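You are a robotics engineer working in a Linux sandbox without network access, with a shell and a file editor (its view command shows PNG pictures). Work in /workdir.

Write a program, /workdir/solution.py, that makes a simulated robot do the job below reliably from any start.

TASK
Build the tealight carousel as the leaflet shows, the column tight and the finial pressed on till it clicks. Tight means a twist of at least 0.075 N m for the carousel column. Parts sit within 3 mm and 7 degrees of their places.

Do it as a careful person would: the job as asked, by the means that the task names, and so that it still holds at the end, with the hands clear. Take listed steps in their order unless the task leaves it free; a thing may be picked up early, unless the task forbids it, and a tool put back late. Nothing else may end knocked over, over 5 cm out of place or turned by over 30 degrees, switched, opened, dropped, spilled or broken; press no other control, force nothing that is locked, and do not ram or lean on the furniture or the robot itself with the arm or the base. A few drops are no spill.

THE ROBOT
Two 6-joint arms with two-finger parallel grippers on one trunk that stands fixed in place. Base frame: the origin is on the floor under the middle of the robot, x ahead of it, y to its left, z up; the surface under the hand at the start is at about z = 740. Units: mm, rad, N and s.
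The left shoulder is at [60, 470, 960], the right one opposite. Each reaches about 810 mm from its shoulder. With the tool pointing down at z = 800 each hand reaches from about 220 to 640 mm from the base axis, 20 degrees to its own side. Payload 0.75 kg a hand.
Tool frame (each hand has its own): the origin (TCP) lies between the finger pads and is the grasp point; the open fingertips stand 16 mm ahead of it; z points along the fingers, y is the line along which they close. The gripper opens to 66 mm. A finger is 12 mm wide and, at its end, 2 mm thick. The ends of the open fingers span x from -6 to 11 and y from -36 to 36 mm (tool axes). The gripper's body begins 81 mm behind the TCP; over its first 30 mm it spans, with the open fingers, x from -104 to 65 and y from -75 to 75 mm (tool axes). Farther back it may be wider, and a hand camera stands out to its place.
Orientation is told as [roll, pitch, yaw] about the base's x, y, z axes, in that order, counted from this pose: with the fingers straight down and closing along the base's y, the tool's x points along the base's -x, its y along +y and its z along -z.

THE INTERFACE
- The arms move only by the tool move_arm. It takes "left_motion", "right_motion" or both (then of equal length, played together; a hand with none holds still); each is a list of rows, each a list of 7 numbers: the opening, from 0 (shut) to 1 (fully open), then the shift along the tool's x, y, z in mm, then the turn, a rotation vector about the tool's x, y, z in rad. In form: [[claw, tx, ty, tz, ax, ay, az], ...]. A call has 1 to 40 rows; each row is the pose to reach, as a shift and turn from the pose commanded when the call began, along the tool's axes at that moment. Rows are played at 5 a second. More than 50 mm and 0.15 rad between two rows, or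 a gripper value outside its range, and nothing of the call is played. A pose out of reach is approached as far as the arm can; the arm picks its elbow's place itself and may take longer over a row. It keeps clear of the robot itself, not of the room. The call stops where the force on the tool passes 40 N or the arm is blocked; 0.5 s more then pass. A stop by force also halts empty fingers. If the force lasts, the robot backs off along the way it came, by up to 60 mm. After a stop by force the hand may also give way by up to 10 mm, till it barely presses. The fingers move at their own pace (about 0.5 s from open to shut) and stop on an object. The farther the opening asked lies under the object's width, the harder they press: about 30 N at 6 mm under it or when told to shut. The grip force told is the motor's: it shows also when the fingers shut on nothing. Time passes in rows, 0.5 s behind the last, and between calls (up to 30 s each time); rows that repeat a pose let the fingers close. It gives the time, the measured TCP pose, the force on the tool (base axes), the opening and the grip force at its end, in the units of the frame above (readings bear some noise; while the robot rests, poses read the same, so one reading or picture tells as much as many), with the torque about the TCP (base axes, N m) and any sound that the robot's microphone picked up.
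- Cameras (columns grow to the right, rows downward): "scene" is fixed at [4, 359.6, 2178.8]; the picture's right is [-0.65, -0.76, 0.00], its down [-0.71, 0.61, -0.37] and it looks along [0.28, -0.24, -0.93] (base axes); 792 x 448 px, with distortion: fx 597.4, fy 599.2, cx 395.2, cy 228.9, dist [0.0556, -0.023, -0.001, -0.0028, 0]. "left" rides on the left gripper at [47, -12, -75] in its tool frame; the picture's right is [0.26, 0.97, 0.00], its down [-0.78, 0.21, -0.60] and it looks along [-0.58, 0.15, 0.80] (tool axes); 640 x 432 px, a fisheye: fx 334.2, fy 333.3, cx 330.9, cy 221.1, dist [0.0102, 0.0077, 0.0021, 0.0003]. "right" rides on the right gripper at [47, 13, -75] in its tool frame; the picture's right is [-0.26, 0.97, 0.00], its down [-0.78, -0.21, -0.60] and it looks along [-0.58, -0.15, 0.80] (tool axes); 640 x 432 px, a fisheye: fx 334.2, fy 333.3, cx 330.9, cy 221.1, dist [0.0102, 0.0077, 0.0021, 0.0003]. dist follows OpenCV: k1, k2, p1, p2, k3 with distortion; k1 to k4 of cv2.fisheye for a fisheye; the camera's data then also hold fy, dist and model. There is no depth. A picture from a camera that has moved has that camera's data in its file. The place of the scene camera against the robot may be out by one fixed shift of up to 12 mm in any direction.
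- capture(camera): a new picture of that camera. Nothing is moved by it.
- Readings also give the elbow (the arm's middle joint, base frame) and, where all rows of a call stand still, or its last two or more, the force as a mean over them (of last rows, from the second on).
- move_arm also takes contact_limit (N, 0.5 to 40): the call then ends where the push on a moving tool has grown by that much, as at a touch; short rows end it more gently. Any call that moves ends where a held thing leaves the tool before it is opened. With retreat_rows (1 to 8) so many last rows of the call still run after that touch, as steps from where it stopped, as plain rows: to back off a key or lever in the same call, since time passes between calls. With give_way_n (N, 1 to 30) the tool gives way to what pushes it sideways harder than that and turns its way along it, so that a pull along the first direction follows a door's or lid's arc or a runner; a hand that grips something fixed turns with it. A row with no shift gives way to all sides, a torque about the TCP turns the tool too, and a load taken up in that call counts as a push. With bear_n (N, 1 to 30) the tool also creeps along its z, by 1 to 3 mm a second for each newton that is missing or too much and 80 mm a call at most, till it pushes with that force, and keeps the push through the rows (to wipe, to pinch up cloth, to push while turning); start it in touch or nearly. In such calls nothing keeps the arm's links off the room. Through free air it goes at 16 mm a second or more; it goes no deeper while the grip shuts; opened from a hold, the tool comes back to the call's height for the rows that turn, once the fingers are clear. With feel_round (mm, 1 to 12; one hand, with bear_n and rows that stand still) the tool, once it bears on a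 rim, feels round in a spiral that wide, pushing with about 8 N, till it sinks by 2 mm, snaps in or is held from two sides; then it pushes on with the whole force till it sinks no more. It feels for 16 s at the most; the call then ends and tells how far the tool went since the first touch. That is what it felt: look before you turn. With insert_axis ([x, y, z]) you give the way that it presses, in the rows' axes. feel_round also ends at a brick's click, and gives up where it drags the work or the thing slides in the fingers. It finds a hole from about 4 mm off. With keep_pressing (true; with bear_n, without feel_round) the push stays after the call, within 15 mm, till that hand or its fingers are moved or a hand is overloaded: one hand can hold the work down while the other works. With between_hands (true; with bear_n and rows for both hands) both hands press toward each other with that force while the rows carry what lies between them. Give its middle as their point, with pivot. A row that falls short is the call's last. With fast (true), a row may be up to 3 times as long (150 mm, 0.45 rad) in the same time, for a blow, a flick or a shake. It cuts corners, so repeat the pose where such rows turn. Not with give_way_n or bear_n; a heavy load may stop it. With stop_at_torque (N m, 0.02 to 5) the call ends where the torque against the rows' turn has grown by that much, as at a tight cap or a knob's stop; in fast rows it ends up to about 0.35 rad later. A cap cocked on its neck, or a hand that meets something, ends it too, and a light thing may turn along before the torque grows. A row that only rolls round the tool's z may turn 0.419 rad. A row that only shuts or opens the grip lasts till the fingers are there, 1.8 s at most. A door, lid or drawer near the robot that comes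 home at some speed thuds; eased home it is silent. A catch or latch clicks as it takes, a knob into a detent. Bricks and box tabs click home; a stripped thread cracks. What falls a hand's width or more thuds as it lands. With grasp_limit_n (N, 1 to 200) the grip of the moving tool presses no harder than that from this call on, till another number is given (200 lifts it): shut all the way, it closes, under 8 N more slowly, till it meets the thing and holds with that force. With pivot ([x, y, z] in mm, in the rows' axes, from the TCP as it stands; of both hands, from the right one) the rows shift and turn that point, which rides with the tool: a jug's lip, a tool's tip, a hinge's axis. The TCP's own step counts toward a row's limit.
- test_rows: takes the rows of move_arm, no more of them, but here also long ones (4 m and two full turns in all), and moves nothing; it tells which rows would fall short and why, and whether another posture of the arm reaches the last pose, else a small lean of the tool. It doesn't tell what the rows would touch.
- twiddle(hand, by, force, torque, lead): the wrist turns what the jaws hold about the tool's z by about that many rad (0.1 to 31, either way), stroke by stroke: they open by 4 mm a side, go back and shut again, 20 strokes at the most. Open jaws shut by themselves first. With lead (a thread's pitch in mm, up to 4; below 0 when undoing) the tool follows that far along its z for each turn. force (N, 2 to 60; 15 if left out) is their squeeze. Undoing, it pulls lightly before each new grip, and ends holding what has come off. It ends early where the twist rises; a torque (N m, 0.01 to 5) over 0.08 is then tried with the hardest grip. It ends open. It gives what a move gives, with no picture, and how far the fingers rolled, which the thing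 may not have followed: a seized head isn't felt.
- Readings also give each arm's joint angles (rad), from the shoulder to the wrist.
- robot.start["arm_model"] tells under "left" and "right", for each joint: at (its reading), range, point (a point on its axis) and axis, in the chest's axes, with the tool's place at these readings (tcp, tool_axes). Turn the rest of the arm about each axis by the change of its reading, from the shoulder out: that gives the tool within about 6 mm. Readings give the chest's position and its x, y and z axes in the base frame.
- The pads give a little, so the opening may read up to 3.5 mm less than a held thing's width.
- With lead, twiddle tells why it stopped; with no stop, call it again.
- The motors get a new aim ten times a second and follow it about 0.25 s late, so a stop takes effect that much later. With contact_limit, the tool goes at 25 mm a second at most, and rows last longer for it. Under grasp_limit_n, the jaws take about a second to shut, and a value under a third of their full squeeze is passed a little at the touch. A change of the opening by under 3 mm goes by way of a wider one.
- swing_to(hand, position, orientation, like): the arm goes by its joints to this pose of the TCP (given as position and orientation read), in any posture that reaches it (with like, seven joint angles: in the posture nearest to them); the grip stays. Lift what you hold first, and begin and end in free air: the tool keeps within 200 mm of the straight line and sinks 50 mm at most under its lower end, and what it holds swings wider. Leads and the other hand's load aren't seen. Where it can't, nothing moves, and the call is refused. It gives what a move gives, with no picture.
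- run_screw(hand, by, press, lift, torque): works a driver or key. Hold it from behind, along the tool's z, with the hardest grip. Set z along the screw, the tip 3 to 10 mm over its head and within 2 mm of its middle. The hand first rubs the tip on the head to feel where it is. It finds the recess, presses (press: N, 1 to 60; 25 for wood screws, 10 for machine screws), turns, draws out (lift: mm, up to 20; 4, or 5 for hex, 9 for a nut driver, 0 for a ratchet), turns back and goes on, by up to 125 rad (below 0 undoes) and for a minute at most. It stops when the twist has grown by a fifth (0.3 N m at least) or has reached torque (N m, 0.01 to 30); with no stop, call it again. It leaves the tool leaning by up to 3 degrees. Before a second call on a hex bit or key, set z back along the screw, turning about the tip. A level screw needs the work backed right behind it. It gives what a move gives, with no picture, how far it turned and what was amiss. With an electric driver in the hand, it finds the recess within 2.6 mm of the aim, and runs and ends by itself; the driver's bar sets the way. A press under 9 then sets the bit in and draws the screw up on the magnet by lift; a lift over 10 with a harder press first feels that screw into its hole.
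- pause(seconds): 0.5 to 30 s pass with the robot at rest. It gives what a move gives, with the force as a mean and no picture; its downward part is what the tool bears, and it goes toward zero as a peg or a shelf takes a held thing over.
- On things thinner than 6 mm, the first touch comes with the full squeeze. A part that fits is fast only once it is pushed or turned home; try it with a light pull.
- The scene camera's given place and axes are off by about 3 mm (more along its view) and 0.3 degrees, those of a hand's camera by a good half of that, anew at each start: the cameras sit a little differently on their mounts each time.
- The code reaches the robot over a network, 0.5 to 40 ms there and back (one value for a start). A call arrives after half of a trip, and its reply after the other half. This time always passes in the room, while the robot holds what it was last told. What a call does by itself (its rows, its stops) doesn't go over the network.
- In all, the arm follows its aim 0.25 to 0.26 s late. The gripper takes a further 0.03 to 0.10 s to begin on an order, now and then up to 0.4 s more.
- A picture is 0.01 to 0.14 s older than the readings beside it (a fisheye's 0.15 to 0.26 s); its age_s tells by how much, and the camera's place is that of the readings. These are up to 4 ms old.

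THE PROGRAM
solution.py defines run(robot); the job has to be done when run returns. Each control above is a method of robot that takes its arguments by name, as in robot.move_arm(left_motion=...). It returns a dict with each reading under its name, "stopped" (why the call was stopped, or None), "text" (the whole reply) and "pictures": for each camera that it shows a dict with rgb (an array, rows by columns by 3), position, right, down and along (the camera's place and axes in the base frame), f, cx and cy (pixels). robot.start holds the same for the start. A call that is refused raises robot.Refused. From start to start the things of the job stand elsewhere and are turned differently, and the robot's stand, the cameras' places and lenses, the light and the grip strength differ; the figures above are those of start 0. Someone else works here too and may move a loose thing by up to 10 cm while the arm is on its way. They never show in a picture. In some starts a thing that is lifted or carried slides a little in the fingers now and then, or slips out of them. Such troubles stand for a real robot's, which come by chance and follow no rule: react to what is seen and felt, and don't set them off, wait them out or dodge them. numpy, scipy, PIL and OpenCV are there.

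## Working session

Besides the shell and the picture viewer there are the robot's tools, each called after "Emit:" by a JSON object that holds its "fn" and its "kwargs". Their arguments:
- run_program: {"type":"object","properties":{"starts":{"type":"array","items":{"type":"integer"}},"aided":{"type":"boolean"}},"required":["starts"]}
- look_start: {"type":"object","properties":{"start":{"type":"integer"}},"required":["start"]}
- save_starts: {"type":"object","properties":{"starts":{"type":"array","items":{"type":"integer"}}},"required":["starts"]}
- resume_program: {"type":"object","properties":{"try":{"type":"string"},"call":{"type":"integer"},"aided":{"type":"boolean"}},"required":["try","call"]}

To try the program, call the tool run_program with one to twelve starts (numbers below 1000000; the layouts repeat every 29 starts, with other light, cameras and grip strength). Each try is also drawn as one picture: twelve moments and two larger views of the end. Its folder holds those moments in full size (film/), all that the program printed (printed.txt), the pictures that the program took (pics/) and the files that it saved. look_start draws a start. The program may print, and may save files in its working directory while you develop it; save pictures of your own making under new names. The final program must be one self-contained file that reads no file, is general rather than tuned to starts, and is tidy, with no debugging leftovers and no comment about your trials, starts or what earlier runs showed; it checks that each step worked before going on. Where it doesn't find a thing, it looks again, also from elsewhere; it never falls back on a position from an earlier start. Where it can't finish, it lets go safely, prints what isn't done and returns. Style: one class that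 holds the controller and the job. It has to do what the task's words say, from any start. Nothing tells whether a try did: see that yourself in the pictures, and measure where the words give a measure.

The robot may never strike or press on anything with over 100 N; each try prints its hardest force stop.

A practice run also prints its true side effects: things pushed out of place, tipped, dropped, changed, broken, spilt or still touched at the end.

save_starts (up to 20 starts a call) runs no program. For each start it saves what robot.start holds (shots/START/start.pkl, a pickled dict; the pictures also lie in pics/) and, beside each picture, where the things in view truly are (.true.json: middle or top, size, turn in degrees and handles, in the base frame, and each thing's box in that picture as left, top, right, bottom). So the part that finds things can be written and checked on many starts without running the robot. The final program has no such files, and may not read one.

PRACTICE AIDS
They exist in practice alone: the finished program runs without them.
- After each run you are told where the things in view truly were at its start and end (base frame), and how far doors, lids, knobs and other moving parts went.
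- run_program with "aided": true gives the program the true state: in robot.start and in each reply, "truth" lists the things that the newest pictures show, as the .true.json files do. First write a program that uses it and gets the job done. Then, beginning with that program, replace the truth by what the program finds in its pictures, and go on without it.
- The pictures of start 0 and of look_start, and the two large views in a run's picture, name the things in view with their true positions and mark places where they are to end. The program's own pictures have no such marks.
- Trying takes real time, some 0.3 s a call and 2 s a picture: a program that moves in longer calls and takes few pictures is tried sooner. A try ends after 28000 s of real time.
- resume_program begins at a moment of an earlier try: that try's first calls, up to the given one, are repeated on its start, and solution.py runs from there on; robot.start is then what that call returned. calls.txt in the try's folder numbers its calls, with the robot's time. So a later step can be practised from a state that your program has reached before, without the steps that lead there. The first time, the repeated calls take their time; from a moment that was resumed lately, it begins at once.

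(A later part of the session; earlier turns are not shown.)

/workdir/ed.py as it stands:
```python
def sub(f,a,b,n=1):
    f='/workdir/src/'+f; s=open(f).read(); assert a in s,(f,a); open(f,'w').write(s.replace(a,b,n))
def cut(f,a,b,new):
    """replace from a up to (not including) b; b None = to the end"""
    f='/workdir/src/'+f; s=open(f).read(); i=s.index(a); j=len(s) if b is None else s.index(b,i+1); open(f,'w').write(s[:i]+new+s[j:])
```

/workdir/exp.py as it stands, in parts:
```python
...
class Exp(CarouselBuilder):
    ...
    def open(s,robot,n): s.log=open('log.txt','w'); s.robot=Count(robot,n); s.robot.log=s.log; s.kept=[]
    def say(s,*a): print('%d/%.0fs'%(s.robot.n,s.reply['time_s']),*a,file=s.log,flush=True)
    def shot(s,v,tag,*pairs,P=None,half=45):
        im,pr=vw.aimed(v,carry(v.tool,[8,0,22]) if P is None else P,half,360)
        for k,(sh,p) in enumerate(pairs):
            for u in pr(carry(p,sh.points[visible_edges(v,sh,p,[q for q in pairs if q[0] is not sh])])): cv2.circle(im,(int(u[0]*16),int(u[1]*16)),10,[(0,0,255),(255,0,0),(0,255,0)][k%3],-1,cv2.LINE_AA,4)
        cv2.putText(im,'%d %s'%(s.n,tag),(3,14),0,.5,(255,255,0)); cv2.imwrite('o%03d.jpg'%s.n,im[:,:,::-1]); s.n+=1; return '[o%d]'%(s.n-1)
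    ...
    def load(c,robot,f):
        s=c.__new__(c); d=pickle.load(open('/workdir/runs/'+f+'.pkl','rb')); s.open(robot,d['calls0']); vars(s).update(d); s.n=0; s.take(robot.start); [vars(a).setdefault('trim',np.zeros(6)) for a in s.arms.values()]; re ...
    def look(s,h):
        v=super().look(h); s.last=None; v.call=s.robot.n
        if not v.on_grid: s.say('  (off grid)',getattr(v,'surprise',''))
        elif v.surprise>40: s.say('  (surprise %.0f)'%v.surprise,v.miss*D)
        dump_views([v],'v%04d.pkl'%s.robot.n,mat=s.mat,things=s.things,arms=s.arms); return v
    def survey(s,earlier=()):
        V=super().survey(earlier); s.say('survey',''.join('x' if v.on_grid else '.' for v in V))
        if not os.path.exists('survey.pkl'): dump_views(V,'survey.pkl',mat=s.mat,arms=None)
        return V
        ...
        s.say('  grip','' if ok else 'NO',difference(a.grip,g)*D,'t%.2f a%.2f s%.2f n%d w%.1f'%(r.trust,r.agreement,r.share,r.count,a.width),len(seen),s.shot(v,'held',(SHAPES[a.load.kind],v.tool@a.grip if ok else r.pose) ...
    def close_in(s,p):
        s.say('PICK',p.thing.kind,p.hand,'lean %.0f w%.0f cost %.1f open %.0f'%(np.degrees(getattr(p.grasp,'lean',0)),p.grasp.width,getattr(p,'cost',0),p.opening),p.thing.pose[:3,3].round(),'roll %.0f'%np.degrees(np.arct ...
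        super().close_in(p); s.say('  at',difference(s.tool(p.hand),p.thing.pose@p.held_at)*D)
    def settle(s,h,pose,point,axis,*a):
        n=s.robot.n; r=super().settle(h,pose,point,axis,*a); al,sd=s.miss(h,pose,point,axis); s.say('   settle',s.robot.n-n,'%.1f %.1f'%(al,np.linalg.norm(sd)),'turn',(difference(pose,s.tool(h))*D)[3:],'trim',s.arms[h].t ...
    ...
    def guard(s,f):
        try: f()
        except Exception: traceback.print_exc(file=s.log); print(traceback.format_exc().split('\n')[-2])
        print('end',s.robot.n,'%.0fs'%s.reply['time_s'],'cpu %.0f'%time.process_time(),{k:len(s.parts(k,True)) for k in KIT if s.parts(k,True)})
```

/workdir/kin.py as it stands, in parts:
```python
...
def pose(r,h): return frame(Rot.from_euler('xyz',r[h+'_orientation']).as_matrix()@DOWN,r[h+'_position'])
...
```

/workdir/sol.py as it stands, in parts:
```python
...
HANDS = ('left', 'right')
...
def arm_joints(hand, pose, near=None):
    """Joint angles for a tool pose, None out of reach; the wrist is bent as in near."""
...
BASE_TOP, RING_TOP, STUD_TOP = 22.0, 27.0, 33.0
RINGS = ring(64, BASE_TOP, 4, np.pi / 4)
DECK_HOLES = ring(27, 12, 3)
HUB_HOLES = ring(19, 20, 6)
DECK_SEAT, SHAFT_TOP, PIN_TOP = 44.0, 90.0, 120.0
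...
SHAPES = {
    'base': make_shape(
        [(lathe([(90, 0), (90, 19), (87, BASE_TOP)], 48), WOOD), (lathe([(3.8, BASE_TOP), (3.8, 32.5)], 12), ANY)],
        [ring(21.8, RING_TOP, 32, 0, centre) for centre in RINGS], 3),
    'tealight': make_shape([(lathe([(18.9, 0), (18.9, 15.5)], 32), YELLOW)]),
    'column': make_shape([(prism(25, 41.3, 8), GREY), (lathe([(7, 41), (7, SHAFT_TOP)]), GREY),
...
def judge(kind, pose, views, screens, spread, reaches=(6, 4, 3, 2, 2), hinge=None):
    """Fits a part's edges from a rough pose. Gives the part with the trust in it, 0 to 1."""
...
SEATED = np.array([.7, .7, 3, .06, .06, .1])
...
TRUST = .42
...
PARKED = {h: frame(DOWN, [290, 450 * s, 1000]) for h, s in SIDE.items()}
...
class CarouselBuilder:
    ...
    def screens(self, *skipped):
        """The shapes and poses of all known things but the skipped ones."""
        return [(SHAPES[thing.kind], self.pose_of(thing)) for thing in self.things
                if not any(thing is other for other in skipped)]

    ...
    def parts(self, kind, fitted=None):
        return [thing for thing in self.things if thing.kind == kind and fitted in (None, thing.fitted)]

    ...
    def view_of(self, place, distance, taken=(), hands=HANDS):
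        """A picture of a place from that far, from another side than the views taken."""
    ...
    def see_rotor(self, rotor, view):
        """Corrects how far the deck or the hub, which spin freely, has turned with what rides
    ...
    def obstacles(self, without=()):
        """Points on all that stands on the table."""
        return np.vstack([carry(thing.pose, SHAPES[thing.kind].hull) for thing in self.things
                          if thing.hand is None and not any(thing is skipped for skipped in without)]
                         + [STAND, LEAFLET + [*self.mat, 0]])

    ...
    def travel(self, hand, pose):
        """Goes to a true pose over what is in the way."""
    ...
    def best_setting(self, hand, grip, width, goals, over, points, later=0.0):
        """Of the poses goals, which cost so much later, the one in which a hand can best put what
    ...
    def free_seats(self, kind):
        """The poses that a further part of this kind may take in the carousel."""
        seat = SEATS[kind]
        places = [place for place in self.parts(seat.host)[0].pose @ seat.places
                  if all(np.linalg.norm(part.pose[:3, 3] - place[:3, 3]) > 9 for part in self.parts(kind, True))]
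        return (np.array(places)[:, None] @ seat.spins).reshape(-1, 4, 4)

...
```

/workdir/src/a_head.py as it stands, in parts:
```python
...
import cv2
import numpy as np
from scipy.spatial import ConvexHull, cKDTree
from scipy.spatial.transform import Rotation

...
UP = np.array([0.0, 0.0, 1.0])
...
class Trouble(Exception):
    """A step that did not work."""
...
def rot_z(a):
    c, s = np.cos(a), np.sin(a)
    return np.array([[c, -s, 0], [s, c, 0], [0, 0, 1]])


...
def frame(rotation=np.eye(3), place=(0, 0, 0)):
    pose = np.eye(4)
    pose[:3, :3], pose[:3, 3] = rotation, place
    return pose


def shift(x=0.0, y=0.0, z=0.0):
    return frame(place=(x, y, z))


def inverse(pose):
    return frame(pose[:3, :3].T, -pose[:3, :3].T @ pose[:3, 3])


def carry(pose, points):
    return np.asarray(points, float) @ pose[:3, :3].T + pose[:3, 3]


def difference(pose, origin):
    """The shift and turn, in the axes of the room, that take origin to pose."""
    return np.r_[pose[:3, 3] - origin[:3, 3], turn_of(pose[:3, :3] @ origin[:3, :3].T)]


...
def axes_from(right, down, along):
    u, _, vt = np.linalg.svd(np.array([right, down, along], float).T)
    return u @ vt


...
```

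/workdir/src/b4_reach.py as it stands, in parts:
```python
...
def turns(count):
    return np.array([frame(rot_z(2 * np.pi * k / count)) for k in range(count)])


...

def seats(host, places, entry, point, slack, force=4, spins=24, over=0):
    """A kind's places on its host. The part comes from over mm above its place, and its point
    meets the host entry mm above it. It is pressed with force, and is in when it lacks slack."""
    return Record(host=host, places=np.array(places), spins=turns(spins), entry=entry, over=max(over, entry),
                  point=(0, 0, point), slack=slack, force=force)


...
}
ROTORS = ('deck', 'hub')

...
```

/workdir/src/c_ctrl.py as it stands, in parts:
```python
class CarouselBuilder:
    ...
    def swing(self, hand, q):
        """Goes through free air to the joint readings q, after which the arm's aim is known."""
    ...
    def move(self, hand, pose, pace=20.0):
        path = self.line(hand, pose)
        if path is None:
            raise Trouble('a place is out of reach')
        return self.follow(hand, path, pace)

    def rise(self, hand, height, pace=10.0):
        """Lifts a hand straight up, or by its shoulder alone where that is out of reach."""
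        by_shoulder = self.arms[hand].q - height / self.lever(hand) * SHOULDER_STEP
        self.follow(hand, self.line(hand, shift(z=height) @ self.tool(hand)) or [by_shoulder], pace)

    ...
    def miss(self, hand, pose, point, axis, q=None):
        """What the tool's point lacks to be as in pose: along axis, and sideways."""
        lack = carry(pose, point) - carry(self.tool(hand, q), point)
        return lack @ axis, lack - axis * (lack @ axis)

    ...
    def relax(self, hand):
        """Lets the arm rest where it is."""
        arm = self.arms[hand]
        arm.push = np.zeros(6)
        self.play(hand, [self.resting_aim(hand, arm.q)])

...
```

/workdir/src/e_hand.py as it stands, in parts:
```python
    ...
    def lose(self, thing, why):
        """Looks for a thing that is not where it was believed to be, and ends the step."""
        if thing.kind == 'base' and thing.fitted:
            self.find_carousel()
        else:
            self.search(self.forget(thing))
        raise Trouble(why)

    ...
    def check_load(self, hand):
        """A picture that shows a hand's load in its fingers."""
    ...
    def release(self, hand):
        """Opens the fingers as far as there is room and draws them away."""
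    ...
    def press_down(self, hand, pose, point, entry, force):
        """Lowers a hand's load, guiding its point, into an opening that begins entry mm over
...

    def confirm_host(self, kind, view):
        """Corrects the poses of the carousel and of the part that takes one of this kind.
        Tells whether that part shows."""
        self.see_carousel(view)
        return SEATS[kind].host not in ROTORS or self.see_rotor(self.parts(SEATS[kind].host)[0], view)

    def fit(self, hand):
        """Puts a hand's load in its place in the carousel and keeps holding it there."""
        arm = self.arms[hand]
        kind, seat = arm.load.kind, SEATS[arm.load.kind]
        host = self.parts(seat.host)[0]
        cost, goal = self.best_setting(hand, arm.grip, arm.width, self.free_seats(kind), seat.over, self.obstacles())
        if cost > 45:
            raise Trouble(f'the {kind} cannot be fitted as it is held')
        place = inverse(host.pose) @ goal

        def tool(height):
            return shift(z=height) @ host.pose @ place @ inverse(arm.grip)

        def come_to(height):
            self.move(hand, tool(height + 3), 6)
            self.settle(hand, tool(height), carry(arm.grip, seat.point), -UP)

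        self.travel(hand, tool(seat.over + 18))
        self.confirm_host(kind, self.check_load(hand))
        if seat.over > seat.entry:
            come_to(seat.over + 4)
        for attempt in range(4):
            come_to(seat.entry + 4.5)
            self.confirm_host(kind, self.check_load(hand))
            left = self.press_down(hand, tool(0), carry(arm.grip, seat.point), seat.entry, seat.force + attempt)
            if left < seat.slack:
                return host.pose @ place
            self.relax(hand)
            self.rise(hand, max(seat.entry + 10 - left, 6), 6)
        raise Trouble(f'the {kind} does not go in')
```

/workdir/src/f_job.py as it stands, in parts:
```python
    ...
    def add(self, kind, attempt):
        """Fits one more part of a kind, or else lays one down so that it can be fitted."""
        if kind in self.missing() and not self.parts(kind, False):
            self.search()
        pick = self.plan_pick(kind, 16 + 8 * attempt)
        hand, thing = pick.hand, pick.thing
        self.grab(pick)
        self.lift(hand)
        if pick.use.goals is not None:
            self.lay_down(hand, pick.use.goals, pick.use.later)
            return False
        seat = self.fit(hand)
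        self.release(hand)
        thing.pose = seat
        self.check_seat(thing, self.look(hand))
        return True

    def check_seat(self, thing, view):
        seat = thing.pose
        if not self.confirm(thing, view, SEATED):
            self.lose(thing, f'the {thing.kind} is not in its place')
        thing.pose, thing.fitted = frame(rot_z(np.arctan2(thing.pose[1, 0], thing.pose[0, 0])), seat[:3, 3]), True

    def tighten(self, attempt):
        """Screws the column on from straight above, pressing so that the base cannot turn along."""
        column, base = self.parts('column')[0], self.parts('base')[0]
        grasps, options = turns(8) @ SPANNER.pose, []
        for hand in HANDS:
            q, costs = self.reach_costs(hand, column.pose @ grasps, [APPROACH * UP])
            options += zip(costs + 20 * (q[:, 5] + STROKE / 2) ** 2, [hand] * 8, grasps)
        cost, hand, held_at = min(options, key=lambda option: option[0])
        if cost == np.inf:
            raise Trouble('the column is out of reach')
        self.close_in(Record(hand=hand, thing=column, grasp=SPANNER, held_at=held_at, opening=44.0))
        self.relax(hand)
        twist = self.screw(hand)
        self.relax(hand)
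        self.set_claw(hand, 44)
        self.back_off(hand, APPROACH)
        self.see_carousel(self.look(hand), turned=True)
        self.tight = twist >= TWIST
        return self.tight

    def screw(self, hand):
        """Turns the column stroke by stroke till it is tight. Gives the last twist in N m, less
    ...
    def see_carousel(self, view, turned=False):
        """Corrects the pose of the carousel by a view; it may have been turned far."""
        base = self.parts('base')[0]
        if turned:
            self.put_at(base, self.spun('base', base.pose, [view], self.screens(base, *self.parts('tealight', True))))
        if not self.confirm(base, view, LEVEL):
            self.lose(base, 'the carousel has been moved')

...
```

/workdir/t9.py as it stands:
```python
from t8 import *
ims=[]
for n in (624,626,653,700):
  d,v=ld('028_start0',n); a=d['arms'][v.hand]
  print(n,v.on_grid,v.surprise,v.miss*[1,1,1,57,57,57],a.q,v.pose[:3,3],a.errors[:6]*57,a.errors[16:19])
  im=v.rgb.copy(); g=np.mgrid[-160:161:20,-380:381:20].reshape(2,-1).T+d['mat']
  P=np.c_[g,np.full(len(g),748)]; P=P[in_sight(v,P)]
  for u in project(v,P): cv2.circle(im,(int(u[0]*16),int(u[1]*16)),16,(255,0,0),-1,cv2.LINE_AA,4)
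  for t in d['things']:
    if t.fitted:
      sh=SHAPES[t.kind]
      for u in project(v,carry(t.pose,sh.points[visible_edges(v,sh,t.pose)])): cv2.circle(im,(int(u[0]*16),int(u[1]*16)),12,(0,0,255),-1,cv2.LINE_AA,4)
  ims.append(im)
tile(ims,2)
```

```bash
cd /workdir && python3 - <<'E'
from ed import sub,cut
cut('a_head.py',"def inverse(pose):","def carry","")
sub('a_head.py',"import numpy as np\n","import numpy as np\nfrom numpy.linalg import inv as inverse\n")
cut('b4_reach.py',"def seats(host","ROTORS =",'''def seats(host, places, entry, point=0, slack=2.3, force=4, spins=24, over=0):
    """A kind's places on its host. The part comes from over mm above its place, and its point
    meets the host entry mm above it. It is pressed with force, and is in when it lacks slack."""
    return Record(host=host, places=np.array(places), spins=turns(spins), entry=entry, over=max(over, entry),
                  point=(0, 0, point), slack=slack, force=force)


SEATS = {
    'tealight': seats('base', [shift(*centre) for centre in RINGS], 5),
    'column': seats('base', [shift(z=BASE_TOP)], 11, slack=8),
    'deck': seats('column', [shift(z=DECK_SEAT)], SHAFT_TOP - DECK_SEAT, over=PIN_TOP - DECK_SEAT),
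    'tulip': seats('deck', [shift(*(centre - 9 * UP)) for centre in DECK_HOLES], 9),
    'hub': seats('column', [shift(z=SHAFT_TOP)], PIN_TOP - SHAFT_TOP, slack=4),
    'vane': seats('hub', turns(6) @ shift(*HUB_HOLES[0]), 14, point=-14, spins=1),
    'finial': seats('column', [shift(z=SHAFT_TOP + 20)], 10, force=20),
}
''')
cut('e_hand.py',"    def confirm_host","    def fit(",'''    def confirm_host(self, kind, view):
        """Corrects the poses of the carousel and of the part that takes one of this kind."""
        host = self.parts(SEATS[kind].host)[0]
        self.see_carousel(view)
        if host.kind in ROTORS and not self.see_rotor(host, view):
            raise Trouble(f'the {host.kind} does not show')

''')
cut('e_hand.py',"    def fit(",None,'''    def fit(self, hand):
        """Puts a hand's load in its place in the carousel and keeps holding it there."""
        arm = self.arms[hand]
        kind, seat = arm.load.kind, SEATS[arm.load.kind]
        host = self.parts(seat.host)[0]

        def tool(height):
            return shift(z=height) @ host.pose @ place @ inverse(arm.grip)

        def come_to(height):
            self.move(hand, tool(height + 3), 6)
            self.settle(hand, tool(height), carry(arm.grip, seat.point), -UP)

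        def is_over(within):
            self.confirm_host(kind, self.check_load(hand))
            return np.linalg.norm(self.miss(hand, tool(0), carry(arm.grip, seat.point), -UP)[1]) < within

        for _ in range(3):
            cost, goal = self.best_setting(hand, arm.grip, arm.width, self.free_seats(kind), seat.over, self.obstacles())
            if cost > 45:
                raise Trouble(f'the {kind} cannot be fitted as it is held')
            place = inverse(host.pose) @ goal
            self.travel(hand, tool(seat.over + 18))
            if is_over(12):
                break
        if seat.over > seat.entry:
            come_to(seat.over + 4)
        for attempt in range(6):
            come_to(seat.entry + 4.5)
            if is_over(3):
                left = self.press_down(hand, tool(0), carry(arm.grip, seat.point), seat.entry, seat.force + attempt / 2)
                if left < seat.slack:
                    return host.pose @ place
                self.relax(hand)
                self.rise(hand, max(seat.entry + 10 - left, 6), 6)
        raise Trouble(f'the {kind} does not go in')
''')
cut('f_job.py',"        seat = self.fit(hand)","    def tighten",'''        seat = self.fit(hand)
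        self.release(hand)
        thing.pose, thing.fitted = seat, True
        view = self.look(hand)
        self.see_rotors(view)
        self.check_seat(thing, [view])
        return True

    def see_rotors(self, view):
        self.see_carousel(view)
        for kind in ROTORS:
            for rotor in self.parts(kind, True):
                self.see_rotor(rotor, view)

    def check_seat(self, thing, views):
        """Makes sure that a fitted part sits in its place; if not, it counts as loose again."""
        for more in (True, True, False):
            seen = judge(thing.kind, thing.pose, views, self.screens(thing), SEATED)
            off = difference(seen.pose, thing.pose)
            if seen.trust > TRUST and off[2] < SEATS[thing.kind].slack and np.linalg.norm(off[3:5]) < .1:
                if thing.kind == 'column':
                    thing.pose = thing.pose @ frame(rot_z(off[5]))
                return
            for view in self.view_of(carry(thing.pose, SHAPES[thing.kind].middle), 190, views) if more else ():
                self.see_rotors(view)
                views = views[-1:] + [view]
        thing.fitted = False
        if seen.trust <= TRUST:
            self.lose(thing, f'the {thing.kind} is not in its place')
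        thing.pose = seen.pose
        raise Trouble(f'the {thing.kind} is not fully in')

''')
s=open('exp.py').read()
s=s.replace("[vars(a).setdefault('trim',np.zeros(6)) for a in s.arms.values()]; return s","[setattr(t,'pose',frame(axes_from(*t.pose[:3,:3].T),t.pose[:3,3])) for t in s.things]; return s")
s=s.replace("    def close_in(s,p):","""    def see_rotor(s,t,v):
        p=t.pose; r=super().see_rotor(t,v); a=difference(t.pose,p)[5]*57.3
        if abs(a)>3: s.say('  turned',t.kind,'%.0f'%a)
        return r
    def check_seat(s,t,V):
        r=judge(t.kind,t.pose,V,s.screens(t),SEATED); sh=SHAPES[t.kind]
        s.say('  SEAT',t.kind,difference(r.pose,t.pose)*D,'t%.2f a%.2f s%.2f n%d'%(r.trust,r.agreement,r.share,r.count),s.shot(V[-1],'seat',(sh,r.pose),P=carry(r.pose,sh.middle),half=max(sh.radius*1.2,35)))
        return super().check_seat(t,V)
    def close_in(s,p):""")
open('exp.py','w').write(s)
E
sh build.sh; cat > solution.py <<'E'
import sys; sys.path.insert(0,'/workdir')
from exp import *
def run(robot):
    s=Exp.load(robot,'028_start0/m9'); d=s.parts('deck')[0]; d.pose[2,3]=814
    s.guard(s.go_on)
E
python3 t9.py >/dev/null
```

```text
(no output)
```

Emit:
{"fn": "resume_program", "kwargs": {"try": "028_start0", "call": 369}}

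```text
start 0: the program ran to its end; ended at 1150 s after 450 calls; force stops 0; side effects: none; picture: runs/029_start0/film.png
truly, at the start (base frame, mm): beeswax tealight middle [293.0, 33.0, 756.0], turned 152.0 degrees; beeswax tealight middle [282.0, 170.0, 756.0], turned 135.0 degrees; beeswax tealight middle [322.0, -122.0, 756.0], turned -161.0 degrees; beeswax tealight middle [315.0, -302.0, 756.0], turned -165.0 degrees; carousel base middle [509.0, -19.0, 764.0], turned 175.0 degrees; green deck middle [293.0, 264.0, 761.0], turned -4.0 degrees; wooden tulip middle [527.0, -213.0, 767.0], turned -109.0 degrees; wooden tulip middle [299.0, -246.0, 767.0], turned 76.0 degrees; wooden tulip middle [312.0, -192.0, 767.0], turned -148.0 degrees; vane hub middle [564.0, -160.0, 758.0], turned -90.0 degrees; card vane middle [370.0, 420.0, 747.0], turned 138.0 degrees; card vane middle [405.0, 255.0, 769.0], turned 0.0 degrees; card vane middle [542.0, 413.0, 754.0], turned -13.0 degrees; card vane middle [456.0, -175.0, 762.0], turned -95.0 degrees; card vane middle [645.0, -360.0, 758.0], turned -86.0 degrees; card vane middle [517.0, -369.0, 752.0], turned -67.0 degrees
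truly, at the end (base frame, mm): beeswax tealight middle [366.0, 33.0, 778.0], turned 159.0 degrees; beeswax tealight middle [455.0, 19.0, 778.0], turned 37.0 degrees; beeswax tealight middle [351.0, -56.0, 778.0], turned 175.0 degrees; beeswax tealight middle [440.0, -71.0, 778.0], turned -42.0 degrees; carousel base middle [403.0, -18.0, 764.0], turned 171.0 degrees; green deck middle [402.0, -19.0, 827.0], turned 112.0 degrees; wooden tulip middle [392.0, 7.0, 837.0], turned -23.0 degrees; wooden tulip middle [430.0, -23.0, 837.0], turned -155.0 degrees; wooden tulip middle [386.0, -40.0, 837.0], turned -140.0 degrees; vane hub middle [402.0, -18.0, 870.0], turned -100.0 degrees; card vane middle [356.0, 21.0, 881.0], turned 140.0 degrees; card vane middle [413.0, 41.0, 881.0], turned 80.0 degrees; card vane middle [346.0, -38.0, 881.0], turned -160.0 degrees; card vane middle [448.0, -56.0, 881.0], turned -40.0 degrees; card vane middle [458.0, 2.0, 881.0], turned 20.0 degrees; card vane middle [391.0, -77.0, 881.0], turned -100.0 degrees
end 819 1150s cpu 79 {'base': 1, 'tealight': 4, 'column': 1, 'deck': 1, 'tulip': 3, 'hub': 1, 'vane': 6, 'finial': 1}
```

```bash
cd /workdir; grep -v "settle\|  at \|see base\|see deck\|see hub\|  grip  " runs/029_start0/log.txt | cut -c1-250
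```

```text
369/486s MARK m10 add tulip
369/486s PICK tulip right lean 0 w15 cost 2.0 open 29 [ 308. -179.  748.] roll 0 
372/495s   see tulip  [ 0.   0.1  0.  -0.  -0.  -0.1] t0.74 a0.81 s0.72 n96 [o0]
383/509s   turned deck -3
395/522s   pressed left -2.0 11.9(0.6;-0) 9.1(1.1;-2) 8.9(1.5;0) 5.1(1.1;-1) 0.8(0.6;-0) -0.6(0.2;0) -0.8(0.1;2) -1.0(0.2;4) -2.0(0.8;5)
399/526s   SEAT tulip [-0.2 -0.5 -0.8 -0.6  0.3 -0.6] t0.69 a0.74 s0.71 n86 [o10]
399/526s MARK m11 add tulip
399/526s PICK tulip right lean 0 w15 cost 3.2 open 29 [ 295. -233.  748.] roll -0 
401/531s   see tulip  [ 0.1 -0.   0.   0.   0.   0.3] t0.75 a0.80 s0.76 n96 [o11]
430/565s   pressed left -2.7 13.3(0.1;-2) 11.9(0.7;-2) 10.5(0.7;0) 7.7(0.4;-3) 5.7(0.7;1) -1.0(1.7;-2) -1.5(0.7;0) -1.8(0.6;-2) -2.2(0.5;0) -2.5(0.2;3) -2.7(0.3;5)
434/569s   turned deck 10
434/569s   SEAT tulip [ 0.1  0.3 -1.3 -0.9 -0.6 -0. ] t0.68 a0.76 s0.66 n85 [o21]
434/569s MARK m12 add tulip
434/569s PICK tulip right lean 0 w15 cost 3.7 open 29 [ 523. -200.  748.] roll -0 
437/578s   see tulip  [-0.2 -0.1  0.  -0.   0.   0.1] t0.70 a0.74 s0.72 n96 [o22]
462/607s   pressed left -2.4 11.8(0.7;-3) 10.6(1.0;-1) 8.6(1.1;-0) 6.8(0.9;0) 2.1(0.7;-3) -0.1(0.6;-5) -0.5(0.4;-2) -1.2(0.3;-1) -1.8(0.5;1) -2.0(0.1;4) -2.4(0.6;8)
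466/611s   SEAT tulip [ 0.1  0.2 -0.2 -0.4 -0.1 -0.3] t0.72 a0.83 s0.68 n80 [o32]
466/611s MARK m13 add hub
466/611s PICK hub right lean -12 w54 cost 2.1 open 66 [ 560. -147.  748.] roll -0 
493/646s   pressed left 0.1 34.0(1.4;2) 29.7(0.3;-1) 25.1(0.6;-3) 18.3(0.7;-1) 9.4(0.8;-2) 2.6(0.8;-1) 1.8(0.2;1) 0.2(0.1;3) 0.1(0.2;5)
497/650s   SEAT hub [ 0.1 -0.  -0.1 -0.2 -0.1 -0.1] t0.95 a0.97 s0.96 n265 [o42]
497/650s MARK m14 add vane
497/650s PICK vane right lean 0 w7 cost 4.8 open 21 [ 496. -320.  762.] roll -21 
499/659s   see vane  [ 0.1 -0.2 -0.2 -0.3  0.3  0. ] t0.82 a0.82 s0.85 n159 [o43]
526/693s   pressed left -0.8 13.2(1.1;-4) 13.2(1.6;-1) 9.3(0.8;-2) 4.7(1.7;2) 2.6(0.5;1) -0.3(0.2;0) -0.7(0.2;3) -0.7(0.0;3) -0.8(0.1;5)
530/697s   turned hub 3
530/697s   SEAT vane [-0.3 -0.7 -1.3  3.9 -0.7  0.6] t0.82 a0.86 s0.82 n133 [o54]
530/697s MARK m15 add vane
530/697s PICK vane left lean 12 w7 cost 7.6 open 21 [360. 268. 766.] roll -1 
533/705s   see vane  [ 0.2  0.2 -0.3 -0.1 -0.1 -0.1] t0.82 a0.89 s0.81 n148 [o55]
558/735s   pressed left -0.1 14.8(1.4;-1) 14.5(1.6;1) 9.6(0.3;-1) 3.4(1.5;2) 0.3(0.6;1) 0.1(0.4;3) -0.0(0.3;4) -0.1(0.3;6)
562/739s   turned hub -5
562/739s   SEAT vane [ 0.1  0.5 -0.6 -2.4 -1.   0. ] t0.77 a0.84 s0.74 n152 [o66]
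562/739s MARK m16 add vane
562/739s PICK vane left lean -12 w7 cost 8.0 open 16 [397. 407. 754.] roll -33 
565/748s   see vane  [ 0.9  0.8 -0.1  0.9 -3.6  0.3] t0.79 a0.85 s0.78 n147 [o67]
590/779s   pressed left 0.3 18.0(0.9;-0) 17.0(1.4;3) 12.0(0.6;2) 9.8(0.3;2) 7.9(0.7;2) 5.6(0.6;2) 3.5(0.3;3) 0.3(0.4;2) 0.3(0.2;5)
594/783s   SEAT vane [-0.3  0.1 -1.4 -3.8 -3.7 -0.4] t0.81 a0.83 s0.83 n120 [o78]
594/783s MARK m17 add vane
594/783s PICK vane left lean -180 w13 cost 18.5 open 27 [499. 432. 744.] roll -87 relay
596/794s   see vane  [-0.2  0.2  0.3 -0.9 -0.  -0.2] t0.79 a0.78 s0.82 n223 [o79]
606/806s  lay down
616/829s  find vane 2 0.83 [524. 311. 761.] [-32.  12. 179.] [o81]
616/829s PICK vane left lean -24 w7 cost 6.2 open 21 [524. 311. 761.] roll -32 
618/834s   see vane  [ 0.5  1.2  0.7  3.3 -1.8  0.7] t0.79 a0.91 s0.72 n157 [o82]
647/868s   pressed left -0.5 14.2(1.8;2) 13.7(1.4;2) 10.7(0.7;3) 9.1(1.5;3) 4.6(0.9;1) 1.7(0.3;2) -0.0(0.3;-1) -0.2(0.2;2) -0.5(0.3;4)
651/873s   SEAT vane [-0.2  0.3 -1.2 -2.1 -4.5 -0.3] t0.71 a0.71 s0.75 n129 [o93]
651/873s MARK m18 add vane
651/873s PICK vane right lean -156 w13 cost 20.3 open 27 [ 453. -122.  752.] roll -87 relay
654/889s   see vane  [-0.3  0.1 -0.   0.3  1.5  0.2] t0.84 a0.89 s0.83 n224 [o94]
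664/900s  lay down
674/922s  find vane 2 0.79 [ 443. -278.  761.] [-32.  11.  -7.] [o96]
674/922s PICK vane right lean 0 w7 cost 5.6 open 21 [ 443. -278.  761.] roll -32 
676/928s   see vane  [ 0.3 -0.4  0.1  0.1  0.5 -0.1] t0.75 a0.79 s0.75 n169 [o97]
701/958s   pressed left -1.0 13.7(0.7;-2) 11.9(0.8;-1) 9.1(0.5;-1) 0.6(0.2;-3) -0.3(0.2;-3) -0.8(1.0;1) -0.7(0.2;2) -1.0(0.5;3) -1.0(0.3;6)
705/962s   SEAT vane [0.3 0.  0.7 2.1 1.4 0. ] t0.76 a0.83 s0.74 n146 [o108]
705/962s MARK m19 add vane
705/962s PICK vane right lean -156 w14 cost 32.3 open 28 [ 635. -308.  749.] roll -111 relay
707/974s   see vane  [ 0.4 -0.3  0.  -0.2 -0.9 -0.6] t0.90 a0.94 s0.89 n223 [o109]
716/984s  lay down
727/1007s  find vane 2 0.78 [ 448. -187.  752.] [-88. -13. -29.] [o111]
727/1007s PICK vane right lean -180 w13 cost 17.7 open 27 [ 448. -187.  752.] roll -88 relay
729/1019s   see vane  [ 0.  -0.   0.2 -0.2  0.3  0. ] t0.78 a0.79 s0.81 n235 [o112]
737/1028s  lay down
747/1050s  find vane 2 0.75 [ 444. -288.  761.] [-32.  11.   1.] [o114]
747/1050s PICK vane right lean -12 w7 cost 5.9 open 21 [ 444. -288.  761.] roll -32 
749/1055s   see vane  [ 0.2 -0.2  0.  -0.2  0.3 -0.1] t0.75 a0.83 s0.71 n172 [o115]
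773/1084s   pressed left -0.1 16.4(0.3;-2) 13.0(0.9;-4) 10.4(0.7;-3) 7.2(1.3;1) 0.1(0.4;1) -0.1(0.0;4) -0.1(0.1;6)
777/1088s   turned hub 4
777/1088s   SEAT vane [ 0.1  0.   1.  -1.2  2.6 -0. ] t0.63 a0.94 s0.44 n143 [o126]
777/1088s MARK m20 add finial
777/1088s PICK finial left lean 12 w17 cost 7.7 open 31 [411. 325. 748.] roll 0 
780/1096s   see finial  [ 0.2  0.2 -0.   0.  -0.   1.4] t0.70 a0.88 s0.65 n51 [o127]
   !! 804 move_arm {'heard': 'snap'}
813/1136s   pressed left 1.1 14.2(0.3;2) 8.8(0.8;2) 6.4(0.5;2) 5.0(0.1;4) 2.3(0.1;3) 1.3(0.6;5) 1.3(0.2;6) 1.2(0.2;9) 1.3(0.2;11) 1.2(0.1;11) 1.2(0.2;12) 1.0(0.2;15) 1.1(0.3;16) 1.1(0.2;19) 1.1(0.2;20)
817/1141s   SEAT finial [-0.5 -0.3  0.3  0.3 -0.5  0.4] t0.68 a0.96 s0.57 n45 [o136]
```

View /workdir/runs/029_start0/film.png

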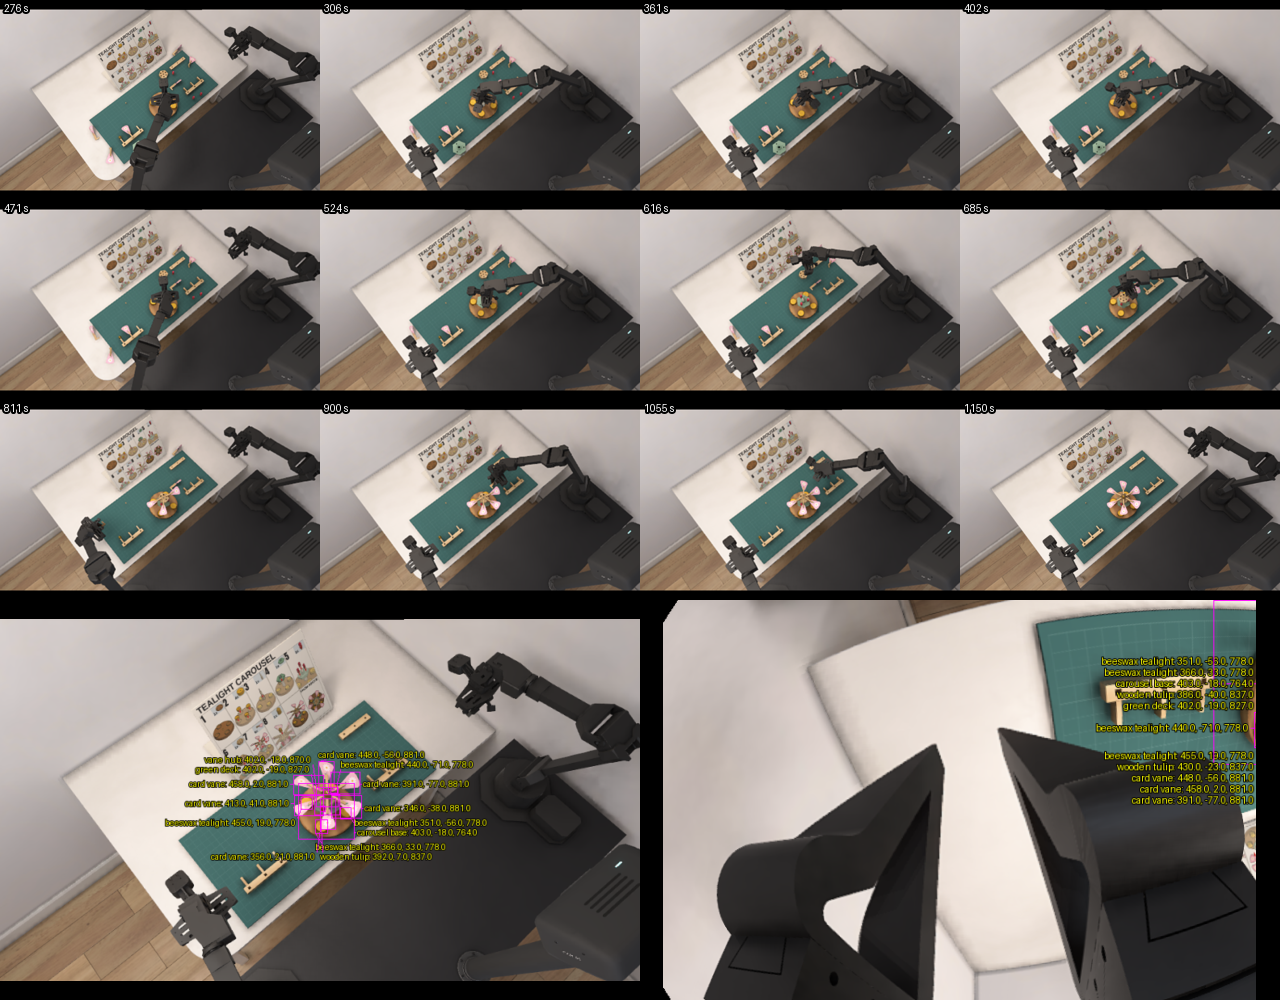

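```bash
cd /workdir && cat t7.py; cat t6.py; ls runs/*/survey.pkl; grep -n "heard\|snap" -r runs/029_start0/calls.txt | head -3
```

```text
from t6 import *
for k in map(int,sys.argv[1:]):
    mat,things=pickle.load(open('v/stock%d.pkl'%k,'rb')); s=blank(mat); s.things=things; b=s.parts('base')[0]; t0=time.time()
    g,bl=s.base_goal(b); out=['%d mat %s base %s %s'%(k,mat.round(),g.round(),[t.kind for t in bl])]
    for j,t in enumerate(bl): t.pose=shift(mat[0]+80,-60*j,748)
    b.pose[:2,3]=g; b.fitted=True
    for kind in list(KIT)[1:]:
        line=kind[:2]; n=m=0
        while s.parts(kind,False) and s.parts(SEATS[kind].host) and n<16:
            n+=1
            try: p=s.plan_pick(kind,16+8*m)
            except Trouble: line+=' NONE(%s)'%[(t.pose[:3,3].round(),round(np.degrees(np.arctan2(t.pose[2,1],t.pose[2,2])))) for t in s.parts(kind,False)]; break
            t=p.thing; u=p.use; roll=np.degrees(np.arctan2(t.pose[2,1],t.pose[2,2]))
            if u.goals is None:
                c,goal=s.best_setting(p.hand,inverse(p.grasp.pose),p.grasp.width,s.free_seats(kind),SEATS[kind].over,s.obstacles([t])); t.fitted=True; m=0
                if kind=='hub': goal=frame(np.eye(3),goal[:3,3])
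            else:
                c,goal=s.best_setting(p.hand,inverse(p.grasp.pose),p.grasp.width,u.goals,10,s.obstacles([t]),u.later); fall=carry(goal,SHAPES[kind].corners)[:,2].min()-748; m+=1; r=np.degrees(np.arctan2(goal[2,1],goal[2,2])); rest=RESTS[kind][0 if -50<r<10 else 1 if r<0 else 2][0]; goal=frame(rot_z(np.arctan2(goal[1,0],goal[0,0])),[*carry(goal,[41*(kind=="vane"),0,0])[:2],748])@rest
            if kind=='vane' or p.cost>8 or u.goals is not None: line+=' %s%.0f'%(p.hand[0].upper(),p.cost)+('@%.0f'%roll if kind=='vane' else '')+('' if u.goals is None else '>w%.0ff%.0f'%(p.grasp.width,fall))
            t.pose=goal
        if len(line)>2: out.append(line)
    print(' | '.join(out),'%.0fs'%(time.time()-t0),flush=True)
from vw import *
import time,sys,glob
NAMES={'beeswax tealight':'tealight','carousel base':'base','green deck':'deck','wooden tulip':'tulip','vane hub':'hub','card vane':'vane'}
def blank(mat):
    s=CarouselBuilder.__new__(CarouselBuilder); s.mat=mat
    s.things=[Record(kind=k,pose=shift(*(s.mat+[x,y]),MAT_Z),hand=None,fitted=False) for k,x,y in RACKS]
    s.arms={h: Record(errors=np.zeros(len(ARM_SPREAD)),mount=MOUNT[h],q=arm_joints(h,PARKED[h]),claw=1.,width=66,load=None,sightings=0) for h in HANDS}
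    return s
def detect(f):
    d=load_views(f); V=d['views'] if 'arms' in d else [v for v in d['views'] if v.on_grid or getattr(v,'good',False)]; s=blank(d['mat']); g={h:np.ones(3,np.float32) for h in HANDS}
    for v in V: g[v.hand]=label_colours(v,s.mat,g[v.hand]); v.screens=hand_parts(v.hand,v.tool,v.width)[:2]
    t=time.time(); s.take_stock(V); return s,V,d,s.missing(),time.time()-t
if __name__=='__main__':
  ims=[]
  for f in [g for k in sys.argv[2:] for g in sorted(glob.glob('runs/%s_start%s/survey.pkl'%(sys.argv[1],k)))]:
    k=f.split('start')[1].split('/')[0]
    s,V,d,out,T=detect(f); tr=[(NAMES[t['name']],np.array(t['centre']),t) for t in d.get('truth') or [] if t['name'] in NAMES]
    pickle.dump((s.mat,s.things),open('v/stock%d.pkl'%(int(k)%29),'wb'))
    off=np.array([454 if s.mat[0]<479 else 504,np.round(s.mat[1]/50)*50])-s.mat; line=[]
    for t in s.things[3:]:
        c=carry(t.pose,[41,0,3] if t.kind=='vane' else SHAPES[t.kind].middle)+[*off,0]; m=[(np.linalg.norm(c-p),i) for i,(n,p,_) in enumerate(tr) if n==t.kind]
        e,i=min(m) if m else (0,None); tilt=np.degrees(np.arccos(min(t.pose[2,2],1))); dt=tilt-tr[i][2]['tilt'] if m else 0 if t.kind=='vane' else tilt
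        if e>3 or abs(dt)>5 or t.trust<.6:
            line.append('%s%.0f'%(t.kind[:2],t.trust*100)+'(e%.0f t%.0f/%.0f a%.2f s%.2f)'%(e,tilt,tilt-dt,t.agreement,t.share))
            for v in s.views_of(V,carry(t.pose,SHAPES[t.kind].middle),2): im=overlay(v,SHAPES[t.kind],t.pose,n=190); cv2.putText(im,'%s %s'%(k,line[-1][:9]),(2,12),0,.4,(255,255,0)); ims.append(im)
    print(k,len(V),' '.join(line),out,'%.0fs'%T)
  if ims: tile(ims[:60],10)
runs/008_start0/survey.pkl
runs/008_start1/survey.pkl
runs/008_start10/survey.pkl
runs/008_start11/survey.pkl
runs/008_start2/survey.pkl
runs/008_start3/survey.pkl
runs/008_start4/survey.pkl
runs/008_start5/survey.pkl
runs/008_start6/survey.pkl
runs/008_start7/survey.pkl
runs/008_start8/survey.pkl
runs/008_start9/survey.pkl
runs/016_start0/survey.pkl
runs/016_start6/survey.pkl
```

```bash
cd /workdir && ls shots/13 shots/13/pics; python3 -c "
import json;d=json.load(open('shots/13/pics/000_scene.true.json'));print(type(d),len(d));print(d[:2] if isinstance(d,list) else d)" | cut -c1-900
cat > solution.py <<'E'
import sys; sys.path.insert(0,'/workdir')
from exp import *
def run(robot):
    s=Exp(robot)
    def f():
        for h in HANDS: s.swing(h,arm_joints(h,PARKED[h]))
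        s.survey()
    s.guard(f)
E
```

```text
shots/13:
pics
start.pkl

shots/13/pics:
000_left.json
000_left.png
000_left.true.json
000_right.json
000_right.png
000_right.true.json
000_scene.json
000_scene.png
000_scene.true.json
<class 'dict'> 2
{'time_s': 0.0, 'things': [{'name': 'beeswax tealight', 'centre': [571.0, 305.0, 756.0], 'size': [38.0, 38.0, 17.0], 'yaw': 143.0, 'tilt': 0, 'foot_top_z': [748.0, 765.0], 'box': [244, 136, 263, 154]}, {'name': 'beeswax tealight', 'centre': [462.0, 125.0, 756.0], 'size': [38.0, 38.0, 17.0], 'yaw': 170.0, 'tilt': 0, 'foot_top_z': [748.0, 765.0], 'box': [323, 182, 341, 199]}, {'name': 'beeswax tealight', 'centre': [426.0, -134.0, 756.0], 'size': [38.0, 38.0, 17.0], 'yaw': -160.0, 'tilt': 0, 'foot_top_z': [748.0, 765.0], 'box': [438, 196, 455, 214]}, {'name': 'beeswax tealight', 'centre': [323.0, 2.0, 756.0], 'size': [38.0, 38.0, 17.0], 'yaw': 133.0, 'tilt': 0, 'foot_top_z': [748.0, 765.0]}, {'name': 'carousel base', 'centre': [484.0, 0.0, 764.0], 'size': [180.0, 180.0, 33.0], 'yaw': -90.0, 'tilt': 0, 'foot_top_z': [748.0, 781.0], 'box': [347, 140, 424, 220]}, {'name': 'green deck', 'centre
```

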